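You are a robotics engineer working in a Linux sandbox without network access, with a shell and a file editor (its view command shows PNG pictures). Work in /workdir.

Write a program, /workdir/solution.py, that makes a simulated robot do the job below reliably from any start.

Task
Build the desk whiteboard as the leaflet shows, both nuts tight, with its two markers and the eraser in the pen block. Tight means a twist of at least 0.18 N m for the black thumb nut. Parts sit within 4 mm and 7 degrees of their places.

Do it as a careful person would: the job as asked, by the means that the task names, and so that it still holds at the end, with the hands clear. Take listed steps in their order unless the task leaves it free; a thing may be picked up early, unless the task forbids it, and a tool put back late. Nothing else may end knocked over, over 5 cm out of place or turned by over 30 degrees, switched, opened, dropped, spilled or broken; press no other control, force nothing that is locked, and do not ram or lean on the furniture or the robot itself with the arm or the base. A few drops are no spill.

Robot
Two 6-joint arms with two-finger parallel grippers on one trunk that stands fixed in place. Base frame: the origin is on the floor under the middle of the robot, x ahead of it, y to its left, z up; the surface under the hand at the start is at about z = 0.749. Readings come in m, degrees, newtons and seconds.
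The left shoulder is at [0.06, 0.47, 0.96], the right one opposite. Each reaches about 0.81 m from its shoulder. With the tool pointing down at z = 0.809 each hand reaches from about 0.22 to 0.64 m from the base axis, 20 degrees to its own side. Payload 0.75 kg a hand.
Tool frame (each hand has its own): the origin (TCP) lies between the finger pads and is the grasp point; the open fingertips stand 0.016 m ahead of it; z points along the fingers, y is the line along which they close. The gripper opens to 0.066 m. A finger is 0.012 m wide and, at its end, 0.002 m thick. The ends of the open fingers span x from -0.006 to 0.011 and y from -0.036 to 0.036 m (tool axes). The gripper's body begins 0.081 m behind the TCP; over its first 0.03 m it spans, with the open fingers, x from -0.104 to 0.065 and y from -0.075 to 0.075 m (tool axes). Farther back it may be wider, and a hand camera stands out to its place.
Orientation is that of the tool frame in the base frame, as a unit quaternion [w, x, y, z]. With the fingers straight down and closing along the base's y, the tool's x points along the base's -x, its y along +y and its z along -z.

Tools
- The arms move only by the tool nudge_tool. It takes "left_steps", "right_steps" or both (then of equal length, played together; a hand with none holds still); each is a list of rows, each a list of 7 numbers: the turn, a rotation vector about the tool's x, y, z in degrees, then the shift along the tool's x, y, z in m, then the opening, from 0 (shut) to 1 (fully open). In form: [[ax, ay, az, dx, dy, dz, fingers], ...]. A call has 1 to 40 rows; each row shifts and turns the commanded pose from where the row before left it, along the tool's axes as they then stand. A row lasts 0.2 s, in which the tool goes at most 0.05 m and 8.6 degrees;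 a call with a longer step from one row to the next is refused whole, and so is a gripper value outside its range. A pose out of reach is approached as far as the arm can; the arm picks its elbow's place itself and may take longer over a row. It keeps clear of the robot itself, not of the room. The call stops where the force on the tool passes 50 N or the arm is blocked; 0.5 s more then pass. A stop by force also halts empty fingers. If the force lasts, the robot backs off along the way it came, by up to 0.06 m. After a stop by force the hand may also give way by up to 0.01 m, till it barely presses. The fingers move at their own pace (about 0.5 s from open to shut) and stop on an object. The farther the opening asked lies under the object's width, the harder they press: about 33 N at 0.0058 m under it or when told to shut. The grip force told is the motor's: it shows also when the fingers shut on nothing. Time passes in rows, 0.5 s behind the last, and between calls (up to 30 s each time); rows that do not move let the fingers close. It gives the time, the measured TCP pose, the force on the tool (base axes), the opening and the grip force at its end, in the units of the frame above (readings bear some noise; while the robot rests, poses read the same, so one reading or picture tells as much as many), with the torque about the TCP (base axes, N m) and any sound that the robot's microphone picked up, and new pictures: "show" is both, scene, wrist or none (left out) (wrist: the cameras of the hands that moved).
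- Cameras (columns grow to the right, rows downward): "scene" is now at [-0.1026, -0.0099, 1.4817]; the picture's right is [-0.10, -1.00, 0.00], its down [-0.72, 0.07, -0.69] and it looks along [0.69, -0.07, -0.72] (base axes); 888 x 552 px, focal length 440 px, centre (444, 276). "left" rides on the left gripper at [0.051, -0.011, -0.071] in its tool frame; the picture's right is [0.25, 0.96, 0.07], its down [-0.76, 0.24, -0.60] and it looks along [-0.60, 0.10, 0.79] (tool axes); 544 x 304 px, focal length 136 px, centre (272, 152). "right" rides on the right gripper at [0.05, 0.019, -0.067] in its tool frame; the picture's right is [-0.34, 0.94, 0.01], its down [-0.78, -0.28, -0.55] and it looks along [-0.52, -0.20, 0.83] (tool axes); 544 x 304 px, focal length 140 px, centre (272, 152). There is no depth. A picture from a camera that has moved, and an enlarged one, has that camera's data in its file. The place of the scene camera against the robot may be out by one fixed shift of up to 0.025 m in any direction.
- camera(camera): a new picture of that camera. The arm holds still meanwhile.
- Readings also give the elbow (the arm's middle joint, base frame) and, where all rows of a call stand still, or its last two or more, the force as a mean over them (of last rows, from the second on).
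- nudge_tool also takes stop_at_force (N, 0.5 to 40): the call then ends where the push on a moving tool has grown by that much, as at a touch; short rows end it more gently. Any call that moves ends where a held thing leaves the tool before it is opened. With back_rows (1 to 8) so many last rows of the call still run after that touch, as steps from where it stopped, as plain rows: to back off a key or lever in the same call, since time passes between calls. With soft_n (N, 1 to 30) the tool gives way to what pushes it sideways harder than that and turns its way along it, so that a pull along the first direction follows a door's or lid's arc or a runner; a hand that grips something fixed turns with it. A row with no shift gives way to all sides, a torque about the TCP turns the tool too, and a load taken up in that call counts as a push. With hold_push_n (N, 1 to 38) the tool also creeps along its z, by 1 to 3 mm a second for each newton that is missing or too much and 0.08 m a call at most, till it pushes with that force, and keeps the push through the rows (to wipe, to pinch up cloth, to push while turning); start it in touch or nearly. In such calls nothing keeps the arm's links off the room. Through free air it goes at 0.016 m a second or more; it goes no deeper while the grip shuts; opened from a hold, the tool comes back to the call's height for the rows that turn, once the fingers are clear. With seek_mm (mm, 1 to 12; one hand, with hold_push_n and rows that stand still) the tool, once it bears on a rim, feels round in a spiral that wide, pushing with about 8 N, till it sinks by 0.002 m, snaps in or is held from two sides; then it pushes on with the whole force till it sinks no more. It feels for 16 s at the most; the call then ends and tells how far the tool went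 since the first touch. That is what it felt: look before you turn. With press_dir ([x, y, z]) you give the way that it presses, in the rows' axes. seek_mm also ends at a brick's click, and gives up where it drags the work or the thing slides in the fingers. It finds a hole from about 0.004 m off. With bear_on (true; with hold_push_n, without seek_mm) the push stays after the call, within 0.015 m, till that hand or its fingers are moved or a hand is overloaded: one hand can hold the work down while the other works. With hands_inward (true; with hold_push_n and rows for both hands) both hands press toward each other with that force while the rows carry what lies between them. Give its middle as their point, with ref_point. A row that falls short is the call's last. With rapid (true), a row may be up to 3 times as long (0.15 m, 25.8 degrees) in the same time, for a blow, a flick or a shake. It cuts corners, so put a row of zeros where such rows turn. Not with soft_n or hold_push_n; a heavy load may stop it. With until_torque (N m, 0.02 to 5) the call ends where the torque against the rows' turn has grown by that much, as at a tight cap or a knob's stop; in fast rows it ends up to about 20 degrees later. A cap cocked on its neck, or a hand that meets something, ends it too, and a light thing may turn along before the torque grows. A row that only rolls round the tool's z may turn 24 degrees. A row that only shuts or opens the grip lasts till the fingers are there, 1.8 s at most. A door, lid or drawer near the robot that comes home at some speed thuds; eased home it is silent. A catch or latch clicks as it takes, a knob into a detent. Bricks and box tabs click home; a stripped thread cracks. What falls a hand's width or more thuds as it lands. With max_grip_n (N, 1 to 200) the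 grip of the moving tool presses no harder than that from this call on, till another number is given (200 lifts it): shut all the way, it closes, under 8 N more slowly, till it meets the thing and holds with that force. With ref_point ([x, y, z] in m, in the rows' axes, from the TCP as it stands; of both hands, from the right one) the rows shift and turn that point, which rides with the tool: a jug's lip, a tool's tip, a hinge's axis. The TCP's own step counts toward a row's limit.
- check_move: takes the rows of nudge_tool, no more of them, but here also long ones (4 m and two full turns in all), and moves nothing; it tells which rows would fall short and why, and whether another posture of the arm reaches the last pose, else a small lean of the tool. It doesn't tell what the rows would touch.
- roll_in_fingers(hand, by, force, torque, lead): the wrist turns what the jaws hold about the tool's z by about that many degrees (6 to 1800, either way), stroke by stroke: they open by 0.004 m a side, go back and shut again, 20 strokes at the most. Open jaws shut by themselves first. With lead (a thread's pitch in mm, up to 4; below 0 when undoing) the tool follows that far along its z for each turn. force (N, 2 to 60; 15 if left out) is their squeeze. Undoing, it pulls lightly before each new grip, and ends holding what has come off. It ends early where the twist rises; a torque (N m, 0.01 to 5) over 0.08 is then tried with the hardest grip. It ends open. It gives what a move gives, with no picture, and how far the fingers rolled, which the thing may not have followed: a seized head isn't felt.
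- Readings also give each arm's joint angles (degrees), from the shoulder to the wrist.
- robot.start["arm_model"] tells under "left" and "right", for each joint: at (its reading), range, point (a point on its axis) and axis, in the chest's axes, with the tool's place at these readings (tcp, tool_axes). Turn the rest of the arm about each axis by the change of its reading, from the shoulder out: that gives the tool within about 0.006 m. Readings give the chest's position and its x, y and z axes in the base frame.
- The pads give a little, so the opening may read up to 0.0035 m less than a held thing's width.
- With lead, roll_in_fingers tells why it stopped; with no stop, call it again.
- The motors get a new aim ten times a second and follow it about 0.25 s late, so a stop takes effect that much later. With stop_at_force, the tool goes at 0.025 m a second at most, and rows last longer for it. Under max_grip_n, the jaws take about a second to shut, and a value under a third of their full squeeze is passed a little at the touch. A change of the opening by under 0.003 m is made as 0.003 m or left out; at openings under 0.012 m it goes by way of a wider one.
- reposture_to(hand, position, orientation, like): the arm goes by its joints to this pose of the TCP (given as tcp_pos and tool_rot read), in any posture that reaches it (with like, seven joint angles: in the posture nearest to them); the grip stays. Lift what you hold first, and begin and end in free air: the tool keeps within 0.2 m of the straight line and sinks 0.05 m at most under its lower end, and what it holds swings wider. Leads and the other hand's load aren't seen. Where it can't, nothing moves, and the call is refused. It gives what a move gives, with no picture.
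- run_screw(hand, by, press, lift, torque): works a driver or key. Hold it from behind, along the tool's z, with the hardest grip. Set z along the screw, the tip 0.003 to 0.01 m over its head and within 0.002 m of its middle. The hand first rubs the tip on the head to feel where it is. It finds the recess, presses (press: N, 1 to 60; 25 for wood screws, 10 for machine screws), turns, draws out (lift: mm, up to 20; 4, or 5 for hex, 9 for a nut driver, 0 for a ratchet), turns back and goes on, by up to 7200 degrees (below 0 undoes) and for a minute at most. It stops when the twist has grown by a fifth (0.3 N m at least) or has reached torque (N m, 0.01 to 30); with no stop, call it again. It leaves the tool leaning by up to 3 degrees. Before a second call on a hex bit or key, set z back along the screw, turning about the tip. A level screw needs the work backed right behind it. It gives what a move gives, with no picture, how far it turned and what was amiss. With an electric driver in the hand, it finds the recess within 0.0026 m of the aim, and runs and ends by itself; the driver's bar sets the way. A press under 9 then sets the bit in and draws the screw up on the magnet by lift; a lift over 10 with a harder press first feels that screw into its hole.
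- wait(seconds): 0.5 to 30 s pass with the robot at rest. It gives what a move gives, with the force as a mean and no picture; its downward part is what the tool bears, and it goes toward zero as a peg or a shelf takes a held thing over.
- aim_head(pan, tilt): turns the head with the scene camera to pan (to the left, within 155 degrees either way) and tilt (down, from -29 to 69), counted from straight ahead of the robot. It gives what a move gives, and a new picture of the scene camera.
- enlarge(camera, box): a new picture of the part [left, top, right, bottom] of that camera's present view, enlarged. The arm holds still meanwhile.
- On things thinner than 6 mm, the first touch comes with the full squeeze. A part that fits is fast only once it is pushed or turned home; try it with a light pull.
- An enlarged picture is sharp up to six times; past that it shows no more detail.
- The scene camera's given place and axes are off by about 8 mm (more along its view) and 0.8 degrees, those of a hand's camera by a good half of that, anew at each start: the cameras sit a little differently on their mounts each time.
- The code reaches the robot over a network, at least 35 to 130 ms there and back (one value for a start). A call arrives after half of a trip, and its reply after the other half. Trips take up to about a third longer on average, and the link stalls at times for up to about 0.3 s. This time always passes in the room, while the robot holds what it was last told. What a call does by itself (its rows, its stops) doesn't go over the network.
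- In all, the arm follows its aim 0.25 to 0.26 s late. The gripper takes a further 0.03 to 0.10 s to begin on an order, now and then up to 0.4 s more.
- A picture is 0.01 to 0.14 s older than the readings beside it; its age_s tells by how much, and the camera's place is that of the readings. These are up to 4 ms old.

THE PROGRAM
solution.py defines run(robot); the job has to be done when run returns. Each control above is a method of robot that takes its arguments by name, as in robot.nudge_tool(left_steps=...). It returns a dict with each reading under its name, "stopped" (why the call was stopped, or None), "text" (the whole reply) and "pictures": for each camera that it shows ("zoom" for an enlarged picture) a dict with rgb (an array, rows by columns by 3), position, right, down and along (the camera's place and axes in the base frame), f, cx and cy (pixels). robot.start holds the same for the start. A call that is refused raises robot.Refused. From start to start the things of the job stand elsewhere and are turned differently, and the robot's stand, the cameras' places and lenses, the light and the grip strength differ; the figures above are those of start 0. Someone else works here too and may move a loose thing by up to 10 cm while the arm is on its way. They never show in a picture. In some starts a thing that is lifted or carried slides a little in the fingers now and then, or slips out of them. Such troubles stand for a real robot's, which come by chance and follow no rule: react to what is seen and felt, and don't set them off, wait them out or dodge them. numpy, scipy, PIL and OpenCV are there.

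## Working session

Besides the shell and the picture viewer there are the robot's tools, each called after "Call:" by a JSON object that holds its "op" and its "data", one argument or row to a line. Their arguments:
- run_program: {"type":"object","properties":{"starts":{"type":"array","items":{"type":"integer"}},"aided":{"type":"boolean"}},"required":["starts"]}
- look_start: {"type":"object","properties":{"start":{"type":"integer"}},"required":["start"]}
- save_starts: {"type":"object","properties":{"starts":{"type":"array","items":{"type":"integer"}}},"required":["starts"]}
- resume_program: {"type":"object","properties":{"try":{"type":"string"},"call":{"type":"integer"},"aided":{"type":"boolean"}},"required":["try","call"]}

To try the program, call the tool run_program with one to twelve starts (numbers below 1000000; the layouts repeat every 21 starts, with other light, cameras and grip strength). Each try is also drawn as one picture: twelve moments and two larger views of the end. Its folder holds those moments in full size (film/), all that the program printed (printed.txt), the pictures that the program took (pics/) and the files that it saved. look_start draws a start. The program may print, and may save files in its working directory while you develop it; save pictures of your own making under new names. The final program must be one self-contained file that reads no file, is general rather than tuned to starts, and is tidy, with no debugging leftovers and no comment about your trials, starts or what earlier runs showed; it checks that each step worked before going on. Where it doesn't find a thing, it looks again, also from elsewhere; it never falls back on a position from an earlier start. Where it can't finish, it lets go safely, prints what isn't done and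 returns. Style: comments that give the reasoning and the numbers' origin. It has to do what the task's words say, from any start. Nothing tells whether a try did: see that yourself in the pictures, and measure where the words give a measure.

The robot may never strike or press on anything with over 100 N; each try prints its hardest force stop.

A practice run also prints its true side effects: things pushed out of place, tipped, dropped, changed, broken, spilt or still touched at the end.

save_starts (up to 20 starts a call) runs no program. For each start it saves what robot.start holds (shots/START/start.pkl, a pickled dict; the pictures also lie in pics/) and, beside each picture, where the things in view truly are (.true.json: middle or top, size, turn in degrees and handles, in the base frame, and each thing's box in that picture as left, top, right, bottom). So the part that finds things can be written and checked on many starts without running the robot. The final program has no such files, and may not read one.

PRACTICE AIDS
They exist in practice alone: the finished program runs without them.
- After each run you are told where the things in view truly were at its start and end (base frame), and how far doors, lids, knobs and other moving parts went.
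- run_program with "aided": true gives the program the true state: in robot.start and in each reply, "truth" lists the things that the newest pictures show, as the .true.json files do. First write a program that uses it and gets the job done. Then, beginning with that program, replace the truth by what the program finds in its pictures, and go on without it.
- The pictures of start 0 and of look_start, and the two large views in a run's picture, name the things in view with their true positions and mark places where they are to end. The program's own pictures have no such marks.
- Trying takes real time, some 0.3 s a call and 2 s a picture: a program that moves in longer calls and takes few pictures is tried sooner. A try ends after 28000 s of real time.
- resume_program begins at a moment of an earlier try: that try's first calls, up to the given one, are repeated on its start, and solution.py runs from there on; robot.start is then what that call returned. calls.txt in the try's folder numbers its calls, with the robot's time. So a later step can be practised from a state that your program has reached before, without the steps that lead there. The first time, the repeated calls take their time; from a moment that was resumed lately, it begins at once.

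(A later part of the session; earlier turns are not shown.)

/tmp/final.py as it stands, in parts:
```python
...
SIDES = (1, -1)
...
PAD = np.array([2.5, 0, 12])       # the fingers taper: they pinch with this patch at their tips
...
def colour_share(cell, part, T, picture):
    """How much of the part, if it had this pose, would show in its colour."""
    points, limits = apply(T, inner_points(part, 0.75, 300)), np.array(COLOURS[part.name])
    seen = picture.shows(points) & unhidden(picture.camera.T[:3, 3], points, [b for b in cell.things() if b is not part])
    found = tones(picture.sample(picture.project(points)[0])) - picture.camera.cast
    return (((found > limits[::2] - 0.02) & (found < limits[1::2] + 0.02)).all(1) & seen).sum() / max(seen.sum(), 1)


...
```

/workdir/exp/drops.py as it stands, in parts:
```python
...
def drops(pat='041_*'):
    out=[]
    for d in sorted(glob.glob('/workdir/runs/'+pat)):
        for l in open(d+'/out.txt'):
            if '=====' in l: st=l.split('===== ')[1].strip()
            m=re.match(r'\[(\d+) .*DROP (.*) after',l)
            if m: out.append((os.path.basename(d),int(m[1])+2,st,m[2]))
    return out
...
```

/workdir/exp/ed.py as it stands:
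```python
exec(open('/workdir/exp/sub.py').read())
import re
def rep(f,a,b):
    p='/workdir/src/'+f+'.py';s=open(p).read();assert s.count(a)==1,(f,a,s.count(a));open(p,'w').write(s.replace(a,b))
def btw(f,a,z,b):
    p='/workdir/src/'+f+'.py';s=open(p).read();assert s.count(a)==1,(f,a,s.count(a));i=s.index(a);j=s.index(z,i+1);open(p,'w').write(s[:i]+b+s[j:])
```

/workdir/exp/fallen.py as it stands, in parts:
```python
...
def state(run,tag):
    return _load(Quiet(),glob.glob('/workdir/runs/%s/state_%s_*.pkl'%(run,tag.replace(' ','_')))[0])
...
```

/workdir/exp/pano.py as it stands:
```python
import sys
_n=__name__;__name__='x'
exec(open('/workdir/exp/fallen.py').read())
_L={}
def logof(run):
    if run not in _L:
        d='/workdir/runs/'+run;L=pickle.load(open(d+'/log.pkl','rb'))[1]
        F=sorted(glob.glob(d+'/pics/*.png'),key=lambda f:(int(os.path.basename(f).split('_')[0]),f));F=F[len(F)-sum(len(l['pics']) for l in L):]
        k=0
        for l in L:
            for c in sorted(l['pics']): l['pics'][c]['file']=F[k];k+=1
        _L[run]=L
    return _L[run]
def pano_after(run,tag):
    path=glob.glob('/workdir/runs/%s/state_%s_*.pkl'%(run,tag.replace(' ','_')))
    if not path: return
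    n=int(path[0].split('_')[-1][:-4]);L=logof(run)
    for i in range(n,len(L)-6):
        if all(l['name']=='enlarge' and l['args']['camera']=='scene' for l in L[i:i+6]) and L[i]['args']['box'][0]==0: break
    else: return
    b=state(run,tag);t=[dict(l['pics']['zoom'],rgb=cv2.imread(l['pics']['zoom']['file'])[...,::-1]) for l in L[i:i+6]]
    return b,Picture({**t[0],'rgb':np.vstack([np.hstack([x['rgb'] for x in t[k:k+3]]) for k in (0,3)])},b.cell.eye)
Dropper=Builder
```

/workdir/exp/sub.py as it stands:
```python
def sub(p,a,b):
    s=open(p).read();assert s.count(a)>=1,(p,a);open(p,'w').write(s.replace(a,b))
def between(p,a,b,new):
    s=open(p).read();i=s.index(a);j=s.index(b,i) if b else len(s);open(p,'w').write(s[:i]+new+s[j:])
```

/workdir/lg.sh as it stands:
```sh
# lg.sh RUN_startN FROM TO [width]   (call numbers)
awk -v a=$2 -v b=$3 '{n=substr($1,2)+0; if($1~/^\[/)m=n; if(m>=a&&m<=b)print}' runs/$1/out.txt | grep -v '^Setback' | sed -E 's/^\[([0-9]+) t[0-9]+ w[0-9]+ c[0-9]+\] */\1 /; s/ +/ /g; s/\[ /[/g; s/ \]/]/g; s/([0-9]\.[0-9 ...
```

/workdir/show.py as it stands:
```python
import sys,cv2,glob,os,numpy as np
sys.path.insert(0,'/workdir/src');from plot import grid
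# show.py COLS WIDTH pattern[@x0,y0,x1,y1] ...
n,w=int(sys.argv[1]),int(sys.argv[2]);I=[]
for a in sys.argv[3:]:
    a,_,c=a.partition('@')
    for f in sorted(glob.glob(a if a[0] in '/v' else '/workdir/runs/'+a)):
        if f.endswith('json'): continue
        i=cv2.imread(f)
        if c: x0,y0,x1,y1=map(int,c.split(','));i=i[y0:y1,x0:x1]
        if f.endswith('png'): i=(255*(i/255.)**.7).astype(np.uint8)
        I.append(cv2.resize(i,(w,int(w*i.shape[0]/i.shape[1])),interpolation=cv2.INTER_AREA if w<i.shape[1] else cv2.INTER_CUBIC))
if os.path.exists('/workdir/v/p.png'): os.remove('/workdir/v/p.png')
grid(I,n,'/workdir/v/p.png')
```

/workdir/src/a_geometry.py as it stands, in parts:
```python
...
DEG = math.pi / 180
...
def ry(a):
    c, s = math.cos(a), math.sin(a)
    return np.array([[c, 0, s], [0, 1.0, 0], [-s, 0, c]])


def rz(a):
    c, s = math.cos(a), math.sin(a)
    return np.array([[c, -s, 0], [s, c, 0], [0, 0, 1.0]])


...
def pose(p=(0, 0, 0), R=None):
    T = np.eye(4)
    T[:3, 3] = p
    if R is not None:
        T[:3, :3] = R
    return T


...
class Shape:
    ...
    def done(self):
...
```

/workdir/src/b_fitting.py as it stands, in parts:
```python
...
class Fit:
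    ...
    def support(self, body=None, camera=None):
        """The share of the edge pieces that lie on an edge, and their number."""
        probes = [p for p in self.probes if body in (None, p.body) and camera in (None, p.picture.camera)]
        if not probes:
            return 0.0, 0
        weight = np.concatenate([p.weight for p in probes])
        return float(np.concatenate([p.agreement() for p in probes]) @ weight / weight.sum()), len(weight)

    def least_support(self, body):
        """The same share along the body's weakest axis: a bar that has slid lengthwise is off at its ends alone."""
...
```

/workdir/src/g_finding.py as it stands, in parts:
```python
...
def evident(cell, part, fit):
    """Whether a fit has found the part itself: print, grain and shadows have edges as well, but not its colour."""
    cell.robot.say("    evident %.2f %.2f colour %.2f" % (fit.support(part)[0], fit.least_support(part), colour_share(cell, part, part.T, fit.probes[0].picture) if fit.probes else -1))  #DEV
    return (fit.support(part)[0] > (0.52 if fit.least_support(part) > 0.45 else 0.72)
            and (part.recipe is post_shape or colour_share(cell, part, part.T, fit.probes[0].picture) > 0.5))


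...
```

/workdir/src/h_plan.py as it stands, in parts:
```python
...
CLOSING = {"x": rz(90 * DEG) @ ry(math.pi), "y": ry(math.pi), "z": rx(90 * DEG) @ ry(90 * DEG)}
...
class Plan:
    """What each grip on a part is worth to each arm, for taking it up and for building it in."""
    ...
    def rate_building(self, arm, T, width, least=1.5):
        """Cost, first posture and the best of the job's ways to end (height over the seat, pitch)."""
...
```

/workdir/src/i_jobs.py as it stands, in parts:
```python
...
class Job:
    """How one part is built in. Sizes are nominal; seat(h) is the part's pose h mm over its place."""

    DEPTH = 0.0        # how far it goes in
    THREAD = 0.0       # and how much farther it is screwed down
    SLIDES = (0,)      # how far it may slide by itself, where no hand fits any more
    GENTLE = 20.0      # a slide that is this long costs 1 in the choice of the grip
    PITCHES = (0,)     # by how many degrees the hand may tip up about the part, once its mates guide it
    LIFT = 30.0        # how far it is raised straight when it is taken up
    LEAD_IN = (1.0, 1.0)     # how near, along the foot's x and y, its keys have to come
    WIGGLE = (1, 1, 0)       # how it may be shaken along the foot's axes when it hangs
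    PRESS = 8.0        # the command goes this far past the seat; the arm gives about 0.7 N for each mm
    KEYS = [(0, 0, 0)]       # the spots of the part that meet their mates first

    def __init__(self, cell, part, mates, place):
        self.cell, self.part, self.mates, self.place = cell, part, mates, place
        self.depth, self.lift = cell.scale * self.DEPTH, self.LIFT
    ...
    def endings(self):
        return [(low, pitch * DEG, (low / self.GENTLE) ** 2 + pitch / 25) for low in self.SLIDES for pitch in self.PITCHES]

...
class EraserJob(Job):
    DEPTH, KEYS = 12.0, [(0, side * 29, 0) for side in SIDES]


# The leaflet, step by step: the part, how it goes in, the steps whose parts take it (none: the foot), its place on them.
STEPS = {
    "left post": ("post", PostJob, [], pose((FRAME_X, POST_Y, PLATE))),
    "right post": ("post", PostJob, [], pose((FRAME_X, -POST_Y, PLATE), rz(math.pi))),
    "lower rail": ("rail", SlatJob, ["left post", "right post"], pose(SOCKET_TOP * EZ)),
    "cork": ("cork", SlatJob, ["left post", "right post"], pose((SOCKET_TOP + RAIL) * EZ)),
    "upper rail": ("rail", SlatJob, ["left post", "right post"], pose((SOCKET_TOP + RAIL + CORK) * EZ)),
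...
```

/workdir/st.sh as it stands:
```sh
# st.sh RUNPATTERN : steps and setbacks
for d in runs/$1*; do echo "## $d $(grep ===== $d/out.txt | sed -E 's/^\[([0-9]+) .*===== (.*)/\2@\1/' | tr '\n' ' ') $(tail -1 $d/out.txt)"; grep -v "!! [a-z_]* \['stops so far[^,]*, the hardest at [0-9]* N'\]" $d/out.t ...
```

```bash
cd /workdir; for d in runs/043_*; do echo "== $d $(tail -1 $d/printed.txt | cut -c1-100)"; awk '/=====/{st=$6" "$7} /SETBACK|CRASH/{print st": "$0}' $d/out.txt | sed -E 's/ t[0-9]+ w[0-9]+ c[0-9]+//; s/SETBACK//' | cut -c1-190 | head -14; done
```

```text
== runs/043_start146 
== runs/043_start149 
right post: [178]  the post can't be put in as it is held bring:2823 < build_in:2960 < step:2979 < <lambda>:3110 < persist:3073
right post: [189]  the post can't be put in as it is held bring:2823 < step:2981 < <lambda>:3110 < persist:3073
sign : [800]  the sign is not where it was seen inspect:1951 < fetch:2941 < step:2979 < <lambda>:3110 < persist:3073
eraser : [1595]  the eraser can't be put in as it is held bring:2823 < build_in:2960 < step:2979 < <lambda>:3110 < persist:3073
== runs/043_start153 
eraser : [1417]  the eraser can't be put in as it is held bring:2823 < build_in:2960 < step:2979 < <lambda>:3110 < persist:3073
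eraser : [1561]  the eraser can't be put in as it is held bring:2823 < step:2981 < <lambda>:3110 < persist:3073
eraser : [1737]  the eraser can't be put in as it is held bring:2823 < build_in:2960 < step:2979 < <lambda>:3110 < persist:3073
eraser : [1887]  the eraser can't be put in as it is held bring:2823 < step:2981 < <lambda>:3110 < persist:3073
== runs/043_start154 
== runs/043_start158 
== runs/043_start159 
== runs/043_start161 
lower rail: [364]  the rail is not in its place step:2984 < <lambda>:3110 < persist:3073
lower rail: [386]  no grip on the rail leads to its place take:2515 < bring:2799 < build_in:2960 < step:2979 < <lambda>:3110 < persist:3073
lower rail: [395]  no hand's camera gets near enough look_at:1907 < inspect:1919 < fetch:2941 < step:2979 < <lambda>:3110 < persist:3073
lower rail: [403]  no hand's camera gets near enough look_at:1907 < inspect:1919 < fetch:2941 < step:2979 < <lambda>:3110 < persist:3073
lower rail: [419]  no grip on the rail leads to its place take:2515 < bring:2799 < build_in:2960 < step:2979 < <lambda>:3110 < persist:3073
lower rail: [428]  no hand's camera gets near enough look_at:1907 < inspect:1919 < fetch:2941 < step:2979 < <lambda>:3110 < persist:3073
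lower rail: [436]  no hand's camera gets near enough look_at:1907 < inspect:1919 < fetch:2941 < step:2979 < <lambda>:3110 < persist:3073
lower rail: [443]  no hand's camera gets near enough look_at:1907 < inspect:1919 < fetch:2941 < step:2979 < <lambda>:3110 < persist:3073
lower rail: [450]  no hand's camera gets near enough look_at:1907 < inspect:1919 < fetch:2941 < step:2979 < <lambda>:3110 < persist:3073
lower rail: [466]  the rail is not where it was seen inspect:1951 < fetch:2941 < step:2979 < <lambda>:3110 < persist:3073
== runs/043_start164 
: [122]  the nut can't be put in as it is held bring:2823 < set_aside:2862 < clear_the_back:3010 < persist:3073
== runs/043_start166 
cork : [377]  the left wrist does not turn over command_any:1046 < travel:1121 < go:1431 < bring:2814 < build_in:2960 < step:2979 < <lambda>:3110 < persist:3073
left nut: [1120]  the left arm was stopped: stopped in row 37 (left hand): the held thing left the tool; the commanded pose is now the measured one heed:1055 < send:1021 < follow:1075 < stro
left nut: [1152]  the left arm was stopped: stopped in row 32 (left hand): the held thing left the tool; the commanded pose is now the measured one heed:1055 < send:1021 < follow:1075 < stro
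left nut: [1181]  the left arm was stopped: stopped in row 32 (left hand): the held thing left the tool; the commanded pose is now the measured one heed:1055 < send:1021 < follow:1075 < stro
left nut: [1214]  the left arm was stopped: stopped in row 15 (left hand): the held thing left the tool; the commanded pose is now the measured one heed:1055 < send:1021 < follow:1075 < stro
left nut: [1243]  the left arm was stopped: stopped in row 33 (left hand): the held thing left the tool; the commanded pose is now the measured one heed:1055 < send:1021 < follow:1075 < stro
left nut: [1272]  the left arm was stopped: stopped in row 33 (left hand): the held thing left the tool; the commanded pose is now the measured one heed:1055 < send:1021 < follow:1075 < stro
left nut: [1297]  the left arm was stopped: stopped in row 33 (left hand): the held thing left the tool; the commanded pose is now the measured one heed:1055 < send:1021 < follow:1075 < stro
left nut: [1326]  the left arm was stopped: stopped in row 33 (left hand): the held thing left the tool; the commanded pose is now the measured one heed:1055 < send:1021 < follow:1075 < stro
left nut: [1355]  the left arm was stopped: stopped in row 33 (left hand): the held thing left the tool; the commanded pose is now the measured one heed:1055 < send:1021 < follow:1075 < stro
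left nut: [1409]  the left arm was stopped: stopped in row 18 (left hand): the held thing left the tool; the commanded pose is now the measured one heed:1055 < send:1021 < follow:1075 < stro
```

```bash
cd /workdir && sh lg.sh 043_start161 345 386 170 | grep -v 'spot\|usual' | tail -42; ls runs/043_start161/fit | sed -n '/^036/,/^038/p'
```

```text
345 wiggle err [0.0 0.9 0.3 0.0 0.1 0.1] F [6. 4. -0.] gap 14.8 h 32.9 keys [-0.3 0.9 0. 0.2 0.9 -0.4]
347 to 16 err [-0.8 1.8 2.6 0.7 -0.3 -0.1] F [-8. -8. 5.] gap 16.0 h 20.6 keys [-0.2 2.0 0. -0.8 2.0 -2.7]
349 fit survey splay sup 0.7 558 post 0.8 188 post 0.9 136
349 splay 2.3
351 open err [-0.0 0.3 0.5 0.1 -0.1 -0.2] F [4. 3. -7.] gap 25.0
355 foot [0.0 0.0 0.0] [0.3 -0.0 0.0] 0.71
359 crept
363 fit survey seated sup 0.8 2060 rail 0.8 442 post 0.8 432 post 0.9 332
363 evident 0.8 0.8 colour 0.41
363 seated [1.2 -0.7 -1.1 0.3 0.6 0.4] h -0.4 sup 0 least 0.00
364 evident 0.8 0.8 colour 0.45
364 fit hanging sup 0.8 215 
364 seated [0.7 -0.8 -0.5 0.3 0.3 0.4] h 0.2 sup 0 least 0.00
364 SETBACK the rail is not in its place step:2984 < <lambda>:3110 < persist:3073
368 foot [-0. 0.0 0.0] [0.2 -0.0 0.0] 0.83
372 fit survey seated sup 0.8 2062 rail 0.8 440 post 0.8 432 post 0.9 332
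372 evident 0.8 0.8 colour 0.50
372 seated [1.2 -0.7 -0.9 0.4 0.4 0.4] h -0.1 sup 0 least 0.00
373 evident 0.9 0.8 colour 0.44
373 fit hanging sup 0.9 213 
373 seated [0.8 -0.8 -0.5 0.4 0.5 0.4] h 0.3 sup 0 least 0.00
379 foot [0.3 -0.1 0.] [0.6 -0.1 0.0] 0.66
379 search rail m 11.1 s 0.6 True [78. -4. 7.] up [-0. -0. 1.]
382 fit survey look sup 0.6 213 trim[0.0 -0.5 0.0 0.2 0.2 -0.0]
386 fit inspect rail sup 0.3 197 [-10, -20] least 0.225 hand 0.305 [-8.5 -0.6 8.2 0.9 -2.5 0.0]
386 search rail m 1.4 s 0.5 False lean [84. 17. 5.] up [-0.0 -0.0 1.]
386 search rail m 0.8 s 0.2 False lean [45. 14. 26.] up [-0.1 0.0 0.9]
386 fit inspect rail sup 0.9 54 [7, 0, -10, -10, -8, -10] least 0.500 hand 0.926 [15.0 -1.3 -15.3 -0.2 4.2 -0.0]
386 fit inspect rail sup 0.9 54 [7, 5] least 0.500 hand 0.935 [14.6 -1.3 -15.3 -0.4 7.2 -0.0]
386 plan rail direct inf take inf build [5.0 3.3] best inf
386 aside rail inf None
386 plan rail direct inf take inf build [5.0 3.3] best inf
386 SETBACK no grip on the rail leads to its place take:2515 < bring:2799 < build_in:2960 < step:2979 < <lambda>:3110 < persist:3073
0363_survey_seated.jpg
0364_hanging.jpg
0372_survey_seated.jpg
0373_hanging.jpg
0382_survey_look.jpg
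```

```bash
cd /workdir && sh lg.sh 043_start166 1020 1125 170 | grep -v 'spot\|usual' | grep 'swing\|turns\|survey nut\|SETB\|!!' | cut -c1-135| tail -32;  sh lg.sh 043_start166 1125 1182 150 | grep 'swing\|turns\|survey nut\|SETB\|seated' | cut -c1-135
```

```text
1027 fit survey nut sup 0.7 327 nut 0.5 43 post 0.5 64 bar 0.9 184 trim[0.1 -0.3 1.8 -0.1 0.0 -0.1]
1030 turns 9 sq 17 h -2.2 twist 0.010 err [-0.8 -1.5 -0.1 -0.3 -0.2 -0.1] F [-18. 8. 1.] gap 24.6
1034 turns 9 sq 17 h -2.4 twist 0.060 err [-0.8 -0.6 -0.3 -0.3 -0.1 0.1] F [-18. 8. 1.] gap 24.6
1038 turns 9 sq 17 h -2.6 twist 0.050 err [-0.9 -0.3 0.6 -0.2 -0.0 0.1] F [-17. 9. 2.] gap 24.2
1042 turns 9 sq 17 h -2.8 twist 0.060 err [-0.4 0.7 0.9 -0.4 0.1 0.1] F [-18. 8. 2.] gap 24.6
1046 turns 9 sq 17 h -3.0 twist 0.040 err [-0.5 0.5 0.3 -0.2 -0.0 0.1] F [-18. 8. 3.] gap 24.2
1050 turns 9 sq 17 h -3.2 twist 0.020 err [-1.4 0.7 0.2 -0.1 -0.1 0.0] F [-17. 7. 2.] gap 24.6
1058 fit survey nut sup 0.7 321 nut 0.5 34 post 0.6 63 bar 0.9 181 trim[0.3 -0.2 2.0 -0.1 0.0 -0.1]
1061 turns 9 sq 17 h -3.7 twist 0.040 err [-0.9 -0.8 -1.2 0.2 -0.0 -0.0] F [-18. 8. 2.] gap 24.6
1065 turns 9 sq 17 h -3.9 twist 0.050 err [-0.5 -1.2 -2.1 0.1 0.0 0.1] F [-17. 9. 2.] gap 24.2
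1069 turns 9 sq 17 h -4.1 twist 0.070 err [-0.9 -1.2 -1.4 -0.0 0.0 -0.0] F [-18. 9. 1.] gap 24.6
1073 turns 9 sq 17 h -4.3 twist -0.150 err [0.1 -0.8 0.3 0.0 0.2 -0.2] F [-8. 5. 3.] gap 24.2
1077 turns 9 sq 17 h -4.5 twist 0.060 err [-0.5 -0.2 -1.0 -0.0 0.0 0.2] F [-18. 8. 2.] gap 24.2
1081 turns 9 sq 17 h -4.7 twist 0.030 err [-0.8 -1.1 0.2 0.0 0.0 0.1] F [-16. 8. 2.] gap 24.6
1089 fit survey nut sup 0.7 313 nut 0.7 24 post 0.6 60 bar 0.9 178 trim[0.3 -0.3 1.9 -0.1 0.0 -0.1]
1092 turns 9 sq 17 h -4.9 twist 0.040 err [0.5 0.0 -1.4 0.3 0.3 0.1] F [-17. 8. 3.] gap 24.2
1096 turns 9 sq 17 h -5.0 twist 0.010 err [0.2 0.8 -2.6 0.1 0.2 0.1] F [-10. 4. 2.] gap 24.6
1100 turns 9 sq 17 h -5.0 twist 0.010 err [1.3 1.0 -1.3 -0.1 0.3 -0.1] F [-18. 8. 2.] gap 24.6
1104 turns 9 sq 17 h -5.0 twist 0.150 err [0.7 0.9 -0.4 0.1 0.1 -0.3] F [-17. 7. 1.] gap 24.6
1107 turns 4 sq 17 h -5.0 twist 0.000 err [1.7 0.1 1.2 -0.1 -0.0 -0.0] F [12. -11. -6.] gap 40.6
1109 turns 4 sq 21 h -5.0 twist 0.240 err [1.4 0.8 -0.3 -0.2 0.2 -0.0] F [11. -12. -8.] gap 24.2
1111 turns 4 sq 27 h -5.0 twist 0.000 err [1.9 0.3 0.6 -0.5 -0.0 -0.0] F [12. -12. -7.] gap 24.2
1118 fit survey nut sup 0.7 315 nut 0.7 23 post 0.6 61 bar 0.9 184 trim[0.2 -0.8 2.0 -0.1 0.0 -0.2]
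1120 !! nudge_tool ['stopped in row 37 (left hand): the held thing left the tool; the commanded pose is now the measured one']
1120 SETBACK the left arm was stopped: stopped in row 37 (left hand): the held thing left the tool; the commanded pose is now the measu
1140 fit survey seated sup 0.7 1331 nut 0.8 131 post 0.7 199 bar 0.9 407
1140 seated [-0.6 -0.3 -4.5 0.1 0.3 0.] h -4.5 sup 0 least 1.00
1140 swing left 56 lean 60 [-50. 39. 57. 51. 41. -63.]
1148 fit survey nut sup 0.7 331 nut 0.7 53 post 0.8 55 bar 0.9 177 trim[-0.1 -0.7 1.1 -0.1 0. -0.1]
1150 turns 7 sq 17 h -5.2 twist 0.000 err [-0.7 -0.3 -1.6 0.4 0.3 0.2] F [-20. 10. -1.] gap 40.2
1152 SETBACK the left arm was stopped: stopped in row 32 (left hand): the held thing left the tool; the commanded pose is now the measu
1171 fit survey seated sup 0.7 1328 nut 0.8 132 post 0.6 198 bar 0.9 408
1171 seated [-0.7 -0.4 -4.1 -0.0 0.4 -0.] h -4.2 sup 0 least 1.00
1171 swing left 56 lean 60 [-50. 40. 57. 52. 42. -64.]
1177 fit survey nut sup 0.7 318 nut 0.6 51 post 0.8 37 bar 0.9 179 trim[-0.0 -0.7 1.0 -0.2 0.0 -0.1]
1179 turns 7 sq 17 h -5.2 twist 0.000 err [-1.8 -0.7 -1.3 0.0 -0. -0.1] F [-20. 10. -3.] gap 40.2
1181 SETBACK the left arm was stopped: stopped in row 32 (left hand): the held thing left the tool; the commanded pose is now the measu
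```

```bash
cd /workdir && awk '{n=substr($1,2)+0; if(n>=1096&&n<=1125)print}' runs/043_start166/out.txt | grep 'turns' | sed -E 's/ +/ /g' | cut -c1-190; cat exp/calls.py | head -20; python3 exp/calls.py 043_start166 1118 1124 | cut -c1-250;  python3 exp/calls.py 043_start166 1149 1154 | cut -c1-250; grep swing runs/043_start166/out.txt | cut -c1-120 | head -3; python3 show.py 2 900 '043_start161/fit/0364*' '043_start166/fit/1118*'
```

```text
[1096 t1779 w2677 c212] turns 9 sq 17 h -5.0 twist 0.010 err [ 0.25 0.87 -2.65 0.19 0.21 0.19] F [-10. 4. 2.] M [0.04 0.05 0.28] gap 24.6
[1100 t1800 w2714 c212] turns 9 sq 17 h -5.0 twist 0.010 err [ 1.37 1.05 -1.37 -0.11 0.38 -0.12] F [-18. 8. 2.] M [0.06 0.1 0.28] gap 24.6
[1104 t1821 w2755 c212] turns 9 sq 17 h -5.0 twist 0.150 err [ 0.76 0.97 -0.4 0.17 0.1 -0.31] F [-17. 7. 1.] M [-0.02 0.07 0.42] gap 24.6
[1107 t1835 w2765 c212] turns 4 sq 17 h -5.0 twist 0.000 err [ 1.75 0.1 1.29 -0.13 -0.08 -0.04] F [ 12. -11. -6.] M [-0.23 -0.18 0.11] gap 40.6
[1109 t1845 w2781 c212] turns 4 sq 21 h -5.0 twist 0.240 err [ 1.42 0.86 -0.37 -0.29 0.26 -0.03] F [ 11. -12. -8.] M [-0.26 -0.11 0.35] gap 24.2
[1111 t1855 w2803 c212] turns 4 sq 27 h -5.0 twist 0.000 err [ 1.95 0.39 0.69 -0.58 -0.01 -0.09] F [ 12. -12. -7.] M [-0.22 -0.13 0.11] gap 24.2
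# python3 exp/calls.py RUN_startN FROM TO
import pickle,sys,numpy as np
np.set_printoptions(precision=1,suppress=True,linewidth=200)
s,L=pickle.load(open('/workdir/runs/%s/log.pkl'%sys.argv[1],'rb'))
for l in L:
    r,a=l['r'],l['args']
    if int(sys.argv[2])<=l['n']<=int(sys.argv[3]) and l['name'] in('nudge_tool','reposture_to'):
        h=a.get('hand') or [k for k in a if 'steps' in k][0][:-6]
        print(l['n'],l['name'][:5],h[0],len(a.get(h+'_steps',[])),np.delete(r[h+'_joint angles'],2),np.array(r[h+'_tcp_pos'])*1e3,np.rint(r[h+'_ft_force']),r[h+'_ft_torque'],'%.1f'%(r[h+'_finger_gap']*1e3),r[h+'_grip_force'])
1119 nudge l 2 [ 52.3  51.9  58.1  74.8 -52.1 -63.6] [599.2  22.2 992.7] [ 10. -14.  -6.] [-0.08, 0.08, 0.13] 41.0 0.1
1120 nudge l 40 [ 27.5  48.3  65.2 -60.1 -46.4  53.6] [ 617.5   38.  1007.1] [-4.  2. -0.] [0.14, 0.08, 0.14] 0.0 25.0
1122 repos l 0 [ 27.5  48.3  65.2 -60.1 -46.3  53.8] [ 617.6   38.1 1007.1] [ 4. -1. -1.] [-0.04, 0.07, 0.1] 0.0 25.5
1123 nudge l 7 [ 25.4  40.9  73.1 -61.2 -48.5  54.1] [ 604.9   65.7 1037.9] [16. -8. -5.] [0.05, 0.14, 0.29] 0.0 25.4
1124 nudge l 15 [ -12.2  -20.1   99.6 -147.   -76.3   54.3] [ 398.9  435.2 1165.1] [9. 0. 4.] [-0.07, -0.3, 0.13] 0.0 25.1
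1149 nudge l 9 [ 47.4  48.2  44.3 -43.2  40.9  55.9] [ 606.6    8.5 1001.4] [-15.  16.  -2.] [-0.1, -0.2, -0.17] 40.2 0.0
1150 nudge l 33 [ 30.1  50.5  39.9  50.4  45.5 -59. ] [ 617.7   19.1 1010.3] [-20.  10.  -1.] [0.03, -0.19, 0.23] 40.2 0.0
1151 nudge l 33 [ 47.2  47.9  44.9 -44.   40.5  57. ] [ 608.1   10.4 1001.9] [-13.  16.  -1.] [-0.23, -0.05, -0.23] 40.2 0.0
1152 nudge l 33 [ 29.3  49.6  40.6  50.3  44.3 -58.5] [ 626.4   29.3 1017.7] [-2.  1.  1.] [0.07, -0.09, 0.12] 0.0 8.9
1154 repos l 0 [ 29.1  49.6  40.2  49.8  44.9 -57.9] [ 626.8   30.9 1019.6] [-6.  4. -3.] [-0.08, -0.07, 0.14] 0.0 8.9
[949 t1201 w1674 c208]   swing left 72 lean 90 [-56.  46.  69. -70. -55.  58.]
[1140 t1885 w2865 c214]   swing left 56 lean 60 [-50.  39.  57.  51.  41. -63.]
[1171 t1930 w2933 c216]   swing left 56 lean 60 [-50.  40.  57.  52.  42. -64.]
```

View /workdir/v/p.png

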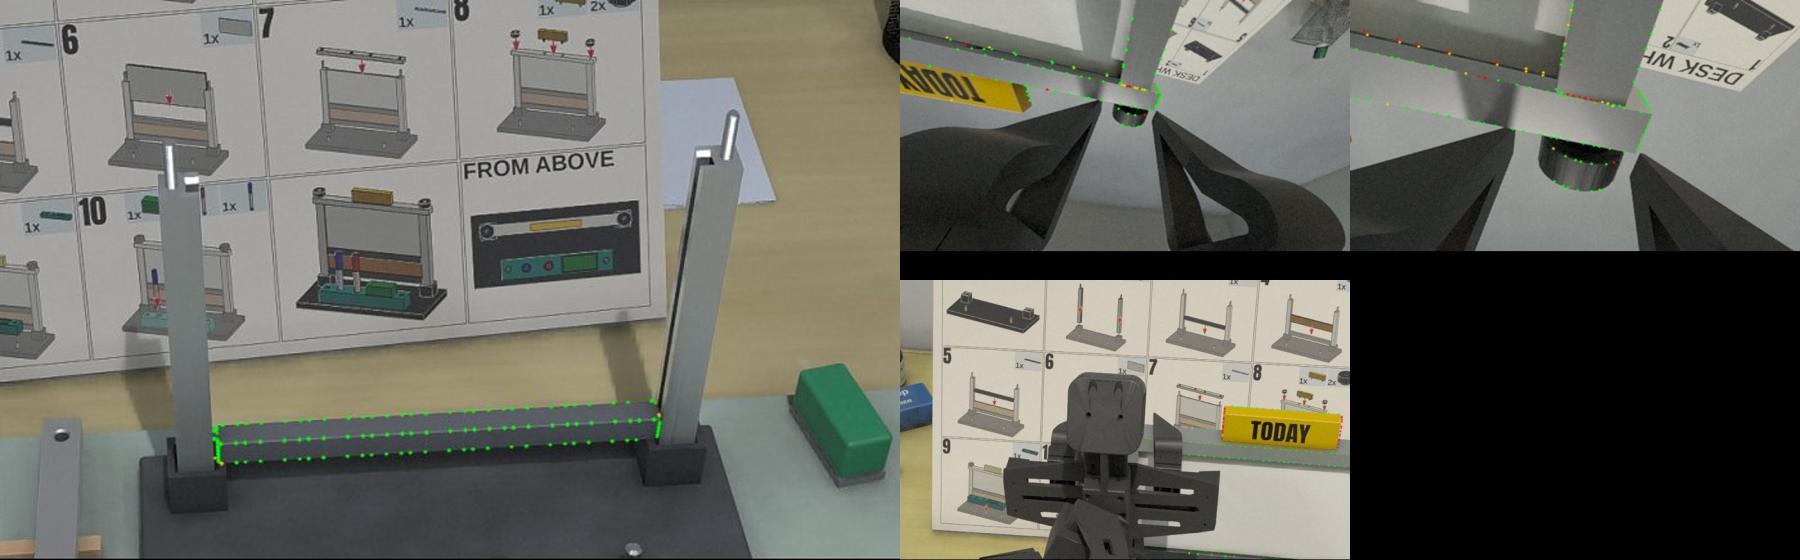

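```bash
cd /workdir && sh lg.sh 043_start153 1340 2040 140 | grep 'slid\|build \|hand over\|SETB\|plan\|aside\|shut\|unload\|=====' | grep -v 'slid \[-\?0\.[0-9]\? -\?0\.[0-9]\? -\?0\.[0-9]\? -\?0\.[0-9]\? -\?0\.[0-9]\? ' | sed -E 's/ end \[.*//; s/ \[\[.*//; s/ err.*gap/ gap/' | cut -c1-128 | head -64
```

```text
1343 slid [0.1 0.4 -0.6 -2.0 3.7 -0.4] least 0.68
1351 shut on 25.6 gap 24.7
1358 slid [0.1 1.0 -0.3 -2.2 -0.0 -0.1] least 0.72
1358 build right inf
1358 hand over [3.8 -0. 33.3] z [-0.5 0. -0.8] y [0. -1. -0.]
1367 slid [1.2 0.1 3.7 1.7 -1.0 0.1] least 0.73
1379 shut on 59.2 gap 58.1
1386 build left 6.2
1391 slid [0.1 -0.1 0.3 0.5 -5.8 0.1] least 0.60
1391 build left inf
1391 hand over [0. 0.6 9.4] z [-0. -0.2 0.9] y [-1. 0. 0.]
1396 slid [-0.0 -0.0 0.6 -0.4 -1.1 -0.1] least 0.68
1403 slid [-1. 0.1 -0.5 -0. 9.3 -0.1] least 0.64
1406 shut on 25.6 gap 24.5
1417 SETBACK the eraser can't be put in as it is held bring:2823 < build_in:2960 < step:2979 < <lambda>:3110 < persist:3073
1428 build right inf
1428 hand over [3.8 -0. 33.3] z [-0.5 0. -0.8] y [0. -1. -0.]
1434 slid [2.2 -0.0 1.8 1.1 -2.2 0.8] least 0.71
1442 shut on 59.2 gap 58.1
1452 build left 4.7
1461 slid [0.2 -0.0 0.1 0.5 -5.9 0.2] least 0.62
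1461 build left inf
1461 hand over [-0. -2.5 9.7] z [0. 0. 1.] y [-1. 0. -0.]
1465 slid [-0.2 0.1 -0.2 -0.3 5.7 -0.1] least 0.65
1479 shut on 25.6 gap 24.5
1489 build right inf
1489 hand over [-3.8 0. 33.3] z [0.5 -0. -0.8] y [0. 1. -0.]
1508 shut on 59.2 gap 58.1
1516 slid [0.6 -0.1 0.0 0.1 -2.0 -0.0] least 0.62
1516 build left 5.0
1521 slid [-2.7 0.0 1.0 2. -6.7 0.8] least 0.67
1521 build left inf
1521 hand over [-0. -0.6 9.4] z [0. 0.2 0.9] y [1. -0. 0.]
1525 slid [-0.3 -0.0 0.0 -1.9 3.5 -0.3] least 0.67
1530 slid [0.0 0.0 -0.3 0.0 1.0 -0.0] least 0.67
1533 shut on 25.6 gap 24.5
1540 slid [0.1 0.3 -0.9 1.3 0.2 0.6] least 0.75
1540 build right inf
1540 hand over [3.8 -0. 33.3] z [-0.5 0. -0.8] y [0. -1. -0.]
1546 slid [-0.1 0.1 0.2 -1.8 -0.0 -0.5] least 0.70
1554 shut on 59.2 gap 58.1
1561 slid [0.2 -0.0 0.0 -0.0 -1.7 0.0] least 0.67
1561 SETBACK the eraser can't be put in as it is held bring:2823 < step:2981 < <lambda>:3110 < persist:3073
1565 aside eraser 2.9 [0. 0. 1. -122.6 -105.8 0.]
1565 build left 2.9
1575 slid [0.0 -0.0 0.6 -0.1 -3.4 -0.0] least 0.58
1580 slid [0.0 -0.1 0.2 0.0 -1.2 0.0] least 0.42
1603 plan eraser direct 10.8 take 1.0 build [6.9 10.9] best 10.8 left [-0. -0. 21.7] z [0.5 0. -0.8] y [-0. 1. -0.] span 59
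1603 plan eraser direct 10.8 take 1.0 build [6.9 10.9] best 10.8 left [-0. -0. 21.7] z [0.5 0. -0.8] y [-0. 1. -0.] span 59
1615 shut on 59.2 gap 58.1
1619 slid [-0.1 -1.8 -1.5 0.1 1.3 0.1] least 0.55
1619 build left 6.2
1625 slid [-0.2 -0.6 1.0 0.9 -8.4 0.1] least 0.54
1625 build left inf
1625 hand over [0. 0.6 9.4] z [-0. -0.2 0.9] y [-1. 0. 0.]
1632 slid [-0.0 0.2 -0.3 -1.2 5.1 -0.3] least 0.66
1645 shut on 25.6 gap 24.5
1652 build right inf
1652 hand over [-3.8 0. 33.3] z [0.5 -0. -0.8] y [0. 1. -0.]
1665 shut on 59.2 gap 58.1
1676 slid [0.3 0.4 -0.8 -0.0 -1.2 -0.0] least 0.61
1676 build left 5.5
1681 slid [0.1 -0.1 0.1 0.7 -5.1 0.1] least 0.62
1681 build left inf
```

```bash
cd /workdir && grep -h -A1 evident runs/03[5-9]_*/out.txt runs/04*/out.txt | grep -c evident; for f in runs/03[5-9]_*/out.txt runs/04*/out.txt; do awk -v f=${f:5:12} '/=====/{st=$6$7} /evident/{if($9<0.62&&st!~/post/)print f,st,substr($1,2),$6,$7,$9}' $f; done | awk '$4>0.52' | column -c 200
```

```text
622bash: column: command not found
```

```bash
cd /workdir && for f in runs/03[5-9]_*/out.txt runs/04*/out.txt; do awk -v f=${f:5:12} '/=====/{st=$6$7} /evident/{if($9<0.66&&st!~/post/)print f,st,substr($1,2),$6,$7,$9}' $f; done | awk '$4>0.52' | sed 's/_start/:/' | paste - - - ; sh lg.sh 043_start153 1681 2040 140 | grep 'slid\|build \|SETB\|plan\|aside\|shut\|unload\|=====' | grep -v 'slid \[-\?[01]\.[0-9]\? -\?[01]\.[0-9]\? -\?[01]\.[0-9]\? -\?[01]\.[0-9]\? -\?[012]\.[0-9]\? ' | sed -E 's/ end \[.*//; s/ \[\[.*//; s/ err.*gap/ gap/' | cut -c1-128 | tail -14; sed -n '/^def eraser_shape/,/^$/p;/^def nut_shape/,/^$/p;/^def block_shape/,/^$/p' src/c_kit.py; grep -n "^PAD\|^TIPS" src/*.py; for f in runs/03[5-9]_*/out.txt runs/043*/out.txt; do awk -v f=${f:5:12} '/=====/{st=$6} st=="eraser"&&/shut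 on/{s=s" "int($7)} st=="eraser"&&/ build /&&!/plan/{s=s" ("$7")"} END{if(s)print f,substr(s,1,70)}' $f; done | sed 's/_start/:/' | paste - -
```

```text
037:127 bar 683 0.94 0.90 0.65	043:161 lowerrail 363 0.87 0.84 0.41	043:161 lowerrail 364 0.89 0.81 0.45
043:161 lowerrail 372 0.89 0.85 0.50	043:161 lowerrail 373 0.90 0.83 0.44	
1912 shut on 59.2 gap 58.1
1919 slid [0.7 -0.2 -1.3 0.0 -3.7 0.2] least 0.71
1919 build left 3.5
1935 slid [-0.5 0.5 0.4 1.2 3.6 0.3] least 0.62
1959 plan eraser direct 11.7 take 1.1 build [6.9 10.9] best 11.7 left [-0. -0. 21.7] z [0.5 -0. -0.8] y [-0. 1. -0.] span 59
1959 plan eraser direct 11.7 take 1.1 build [6.9 10.9] best 11.7 left [-0. -0. 21.7] z [0.5 -0. -0.8] y [-0. 1. -0.] span 59
1974 shut on 59.2 gap 58.1
1978 slid [0.9 -0.8 -0.0 -0. -7.9 0.1] least 0.52
1978 build left inf
1983 slid [0.5 0.2 1.3 0.1 5.8 0.1] least 0.66
1995 shut on 25.6 gap 24.5
2002 build right inf
2019 shut on 59.2 gap 58.1
2030 build left 5.2
def nut_shape(shape):
    shape.rod(0, 0, 4.6, 14.5, 13.1, rings=(0,))
    shape.rod(0, 0, 0.5, 4.6, 8.6, rings=(0,))
    shape.ring(0, 0, 15, 12.55)                         # its faces end in chamfers of 0.5
    for z in (0, 15):
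        shape.ring(0, 0, z, 3.25)

def block_shape(shape):
    shape.box(0, 0, 0, BLOCK, 36, 200)
    for side, z in itertools.product(SIDES, (0, BLOCK)):
        shape.ring(0, side * PIN_Y, z, 5.45)
    for y in HOLE_YS:
        shape.ring(0, y, BLOCK, 7.8)
    shape.opening(0, POCKET_Y, BLOCK, 30.6, 63)

def eraser_shape(shape):
    shape.box(0, 0, 7, 31.7, 26, 59.9, 2.2)
    shape.box(0, 0, 0, 6.4, 25.9, 59.9)

src/d_kinematics.py:97:TIPS = 16.0                        # how far the fingertips stand ahead of the TCP
src/d_kinematics.py:98:PAD = np.array([2.5, 0, 12])       # the fingers taper: they pinch with this patch at their tips
035:111  59 (inf) 25 (inf) 59 (inf) 25 (inf) 59 (inf) 25 (inf) 59 (inf) (inf) 	035:118  59 (3.8)
035:122  56 (3.6)	035:86/  57 (inf) 24 (inf) 57 (inf) 24 (inf) 57 (3.5)
035:95/  59 (3.4)	037:105  59 (inf) 25 (inf) 59 (3.4)
037:113  59 (4.6)	037:117  56 (inf) 24 (inf) 56 (3.8)
037:123  58 (inf) 25 (inf) 58 (3.2)	037:124  58 (3.7)
037:127  56 (5.5)	038:114  59 (4.8)
038:115  56 (4.7)	038:120  57 (inf) 24 (inf) 57 (inf) 24 (inf) 57 (5.2)
038:121  56 (5.9)	038:129  59 (4.1)
038:130  55 (5.3)	038:131  59 (4.7)
038:140  24 (1.1) 57 (4.3)	043:146  58 (inf) 25 (inf) 58 (6.5)
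043:149  57 (5.3) (inf) 24 (inf) 57 (4.5) (inf) 24 (inf) 57 (inf) 24 (inf) 57 	043:153  25 (1.0) 59 (inf) 25 (inf) 59 (5.5) (inf) 25 (inf) 59 (6.2) (inf) 25 
043:154  57 (4.4)	043:158  59 (5.5) (inf) 25 (inf) 59 (3.7)
043:159  56 (3.7)	043:164  56 (6.8)
```

```bash
cd /workdir && cat > /tmp/t2.py <<'E'
exec(open('/workdir/exp/drops.py').read())
for run in ('043_start153','043_start149','043_start146','043_start158','043_start164'):
    b=state(run,'block');c=b.cell
    part=[p for p in c.parts if p.name=='eraser'][0]
    job=EraserJob(c,part,[b.done['block'].part],STEPS['eraser'][3]);plan=Plan(c,job)
    leans=np.arange(0,91,7.5)
    for arm in c.arms:
      for roll in (0,math.pi):
        T=np.array([pose(c.scale*np.array((0,0,22)),CLOSING['y']@ry(l*DEG)@rz(roll))@pose(-PAD) for l in leans])
        cost=plan.rate_building(arm,plan.grips.turns[:,None]@T,np.full(len(T),60*c.scale))[0].min(0)
        print(run[-3:],arm.name[0],int(roll>0),' '.join('%4.1f'%x if x<99 else '   -' for x in cost))
E
OMP_NUM_THREADS=1 python3 /tmp/t2.py
```

```text
153 l 0    -  6.2  4.9  5.5  6.5  8.4    -    -    -    -    -    -    -
153 l 1    -    -    -    -  4.4  5.2  6.2    -    -    -    -    -    -
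153 r 0    -    -    -    -    -    -    -    -    -    -    -    -    -
153 r 1    -    -    -    -    -    -  8.5    -    -    -    -    -    -
149 l 0    -    -    -    -    -    -    -    -    -    -    -    -    -
149 l 1    -    -    -    -    -    -    -    -    -    -    -    -    -
149 r 0    -    -  4.0  4.8  6.9    -    -    -    -    -    -    -    -
149 r 1    -    -    -    -  3.9  5.7    -    -    -    -    -    -    -
146 l 0    -    -    -    - 14.4    -    -    -    -    -    -    -    -
146 l 1    -    -    -    -    -  6.2  7.0    -    -    -    -    -    -
146 r 0    -    -    -    -    -    -    -    -    -    -    -    -    -
146 r 1    -    -    -    -    -  8.1  7.2    -    -    -    -    -    -
158 l 0    -    -    -    -    -    -    -    -    -    -    -    -    -
158 l 1    -    -    -    -    -    -    -    -    -    -    -    -    -
158 r 0    -  5.2  3.9  4.6  5.6  8.2    -    -    -    -    -    -    -
158 r 1    -    -    -    -  3.6  5.1  6.1    -    -    -    -    -    -
164 l 0    -    -    -    -    -    -    -    -    -    -    -    -    -
164 l 1    -    -    -    -    -    -    -    -    -    -    -    -    -
164 r 0    -    -  4.1  4.9  6.5    -    -    -    -    -    -    -    -
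164 r 1    -    -    -    -  4.1  6.2    -    -    -    -    -    -    -
```

```bash
cd /workdir && diff -rq src bak/src_pre043; python3 - <<'E'
exec(open('/workdir/exp/ed.py').read())
rep('i_jobs',"(low / self.GENTLE) ** 2 + pitch / 25) for low in self.SLIDES for pitch in self.PITCHES]",
 "(low / self.GENTLE) ** 2 + abs(pitch) / self.LEVEL)\n                for low in self.SLIDES for pitch in self.PITCHES]")
rep('i_jobs',"    LIFT = 30.0        #","    LEVEL = 25.0       # and so many of them cost 1\n    LIFT = 30.0        #")
rep('i_jobs',"    DEPTH, KEYS = 12.0, [(0, side * 29, 0) for side in SIDES]\n","""    DEPTH, KEYS = 12.0, [(0, side * 29, 0) for side in SIDES]
    # Held by its ends it pivots easily. Its pocket has 4.6 mm of play, which takes it up to 10 degrees askew.
    PITCHES, LEVEL = (0, 5, -5, 10, -10), 2.0
""")
rep('g_finding','''    return (fit.support(part)[0] > (0.52 if fit.least_support(part) > 0.45 else 0.72)
            and (part.recipe is post_shape or colour_share(cell, part, part.T, fit.probes[0].picture) > 0.5))
''','''    least = fit.least_support(part)
    # A face in deep shade loses its colour, so less of that is asked where nearly all edges are there.
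    share = 0.2 if least > 0.65 else 0.4
    return (fit.support(part)[0] > (0.52 if least > 0.45 else 0.72)
            and (part.recipe is post_shape or colour_share(cell, part, part.T, fit.probes[0].picture) > share))
''')
E
for f in runs/03[1-9]_*/out.txt runs/04*/out.txt; do awk -v f=${f:5:12} '/=====/{st=$6$7} /evident/{if($6<0.66||$7<0.5||($9<0.8&&st!~/post/))print f,st,substr($1,2),$6,$7,$9}' $f; done | sed 's/_start/:/' | paste - - - | head -30; OMP_NUM_THREADS=1 python3 /tmp/t2.py | head -8
```

```text
031:90/ sign 803 0.93 0.87 0.71	032:87/ upperrail 593 0.83 0.44 1.00	032:87/ sign 819 0.95 0.88 0.76
033:93/ panel 653 0.83 0.42 1.00	033:93/ sign 899 0.73 0.58 0.75	033:98/ bar 770 0.96 0.91 0.77
033:98/ sign 872 0.76 0.62 0.74	033:98/ rightnut 1244 0.17 0.15 0.00	033:98/ rightnut 1245 0.22 0.19 0.03
033:98/ rightnut 1252 0.18 0.10 0.01	033:98/ rightnut 1253 0.18 0.14 0.01	034:102 bar 787 0.94 0.89 0.79
034:102 sign 867 0.92 0.85 0.78	035:106 upperrail 521 0.47 0.44 0.38	035:106 upperrail 522 0.51 0.46 0.40
035:106 upperrail 530 0.48 0.45 0.44	035:106 upperrail 531 0.51 0.46 0.41	035:111 panel 575 0.95 0.40 1.00
035:111 sign 765 0.93 0.88 0.76	035:118 sign 800 0.90 0.84 0.71	035:122 bar 746 0.94 0.92 0.76
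035:122 sign 804 0.81 0.67 0.77	035:86/ sign 747 0.94 0.87 0.73	035:96/ sign 789 0.89 0.82 0.77
037:105 bar 679 0.91 0.89 0.76	037:105 sign 731 0.99 0.92 0.76	037:112 sign 806 0.93 0.86 0.75
037:113 sign 730 0.85 0.78 0.76	037:117 sign 724 0.95 0.85 0.78	037:123 sign 873 0.92 0.85 0.70
037:124 sign 1081 0.95 0.85 0.77	037:127 bar 683 0.94 0.90 0.65	037:127 sign 790 0.94 0.87 0.69
038:114 bar 744 0.94 0.93 0.75	038:114 sign 808 0.86 0.78 0.74	038:115 upperrail 501 0.45 0.41 0.00
038:115 upperrail 502 0.38 0.28 0.31	038:115 upperrail 514 0.44 0.42 0.00	038:115 upperrail 515 0.35 0.29 0.34
038:115 sign 818 0.87 0.80 0.77	038:120 panel 616 0.93 0.44 1.00	038:120 bar 689 0.95 0.93 0.66
038:120 sign 770 0.99 0.90 0.77	038:121 sign 699 0.93 0.83 0.69	038:129 bar 683 0.95 0.92 0.69
038:129 sign 743 0.97 0.90 0.73	038:130 sign 636 0.91 0.78 0.75	038:131 sign 790 0.97 0.87 0.76
038:133 panel 582 0.95 0.48 1.00	038:133 sign 755 0.96 0.88 0.72	038:140 bar 723 0.92 0.89 0.75
038:140 sign 826 0.73 0.58 0.79	041:101 sign 986 0.78 0.64 0.72	041:86/ sign 1114 0.96 0.89 0.75
042:102 sign 1016 0.92 0.86 0.75	042:106 sign 942 0.93 0.88 0.75	042:125 bar 882 0.96 0.93 0.74
042:125 sign 1091 0.95 0.87 0.74	043:146 panel 645 0.91 0.28 1.00	043:146 bar 740 0.95 0.93 0.68
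043:146 sign 814 0.96 0.88 0.70	043:149 sign 889 0.91 0.86 0.75	043:153 sign 767 0.97 0.88 0.77
043:158 sign 773 0.98 0.90 0.73	043:159 bar 696 0.94 0.90 0.73	043:159 sign 754 0.96 0.88 0.75
043:161 lowerrail 363 0.87 0.84 0.41	043:161 lowerrail 364 0.89 0.81 0.45	043:161 lowerrail 372 0.89 0.85 0.50
043:161 lowerrail 373 0.90 0.83 0.44	043:164 sign 821 0.78 0.64 0.72	043:166 panel 661 0.95 0.43 1.00
043:166 sign 852 0.97 0.87 0.77		
153 l 0    -  6.2  4.9  5.5  6.5  8.4    -    -    -    -    -    -    -
153 l 1    -    -    -    -  4.4  5.2  6.2  9.4    -    -    -    -    -
153 r 0    -    -    -    -    -    -    -    -    -    -    -    -    -
153 r 1    -    -    -    -    - 16.9  8.5 11.4    -    -    -    -    -
149 l 0    -    -    -    -    -    -    -    -    -    -    -    -    -
149 l 1    -    -    -    -    -    -    -    -    -    -    -    -    -
149 r 0    -  6.1  4.0  4.8  6.9 10.4    -    -    -    -    -    -    -
149 r 1    -    -    -    -  3.9  5.7  8.9    -    -    -    -    -    -
```

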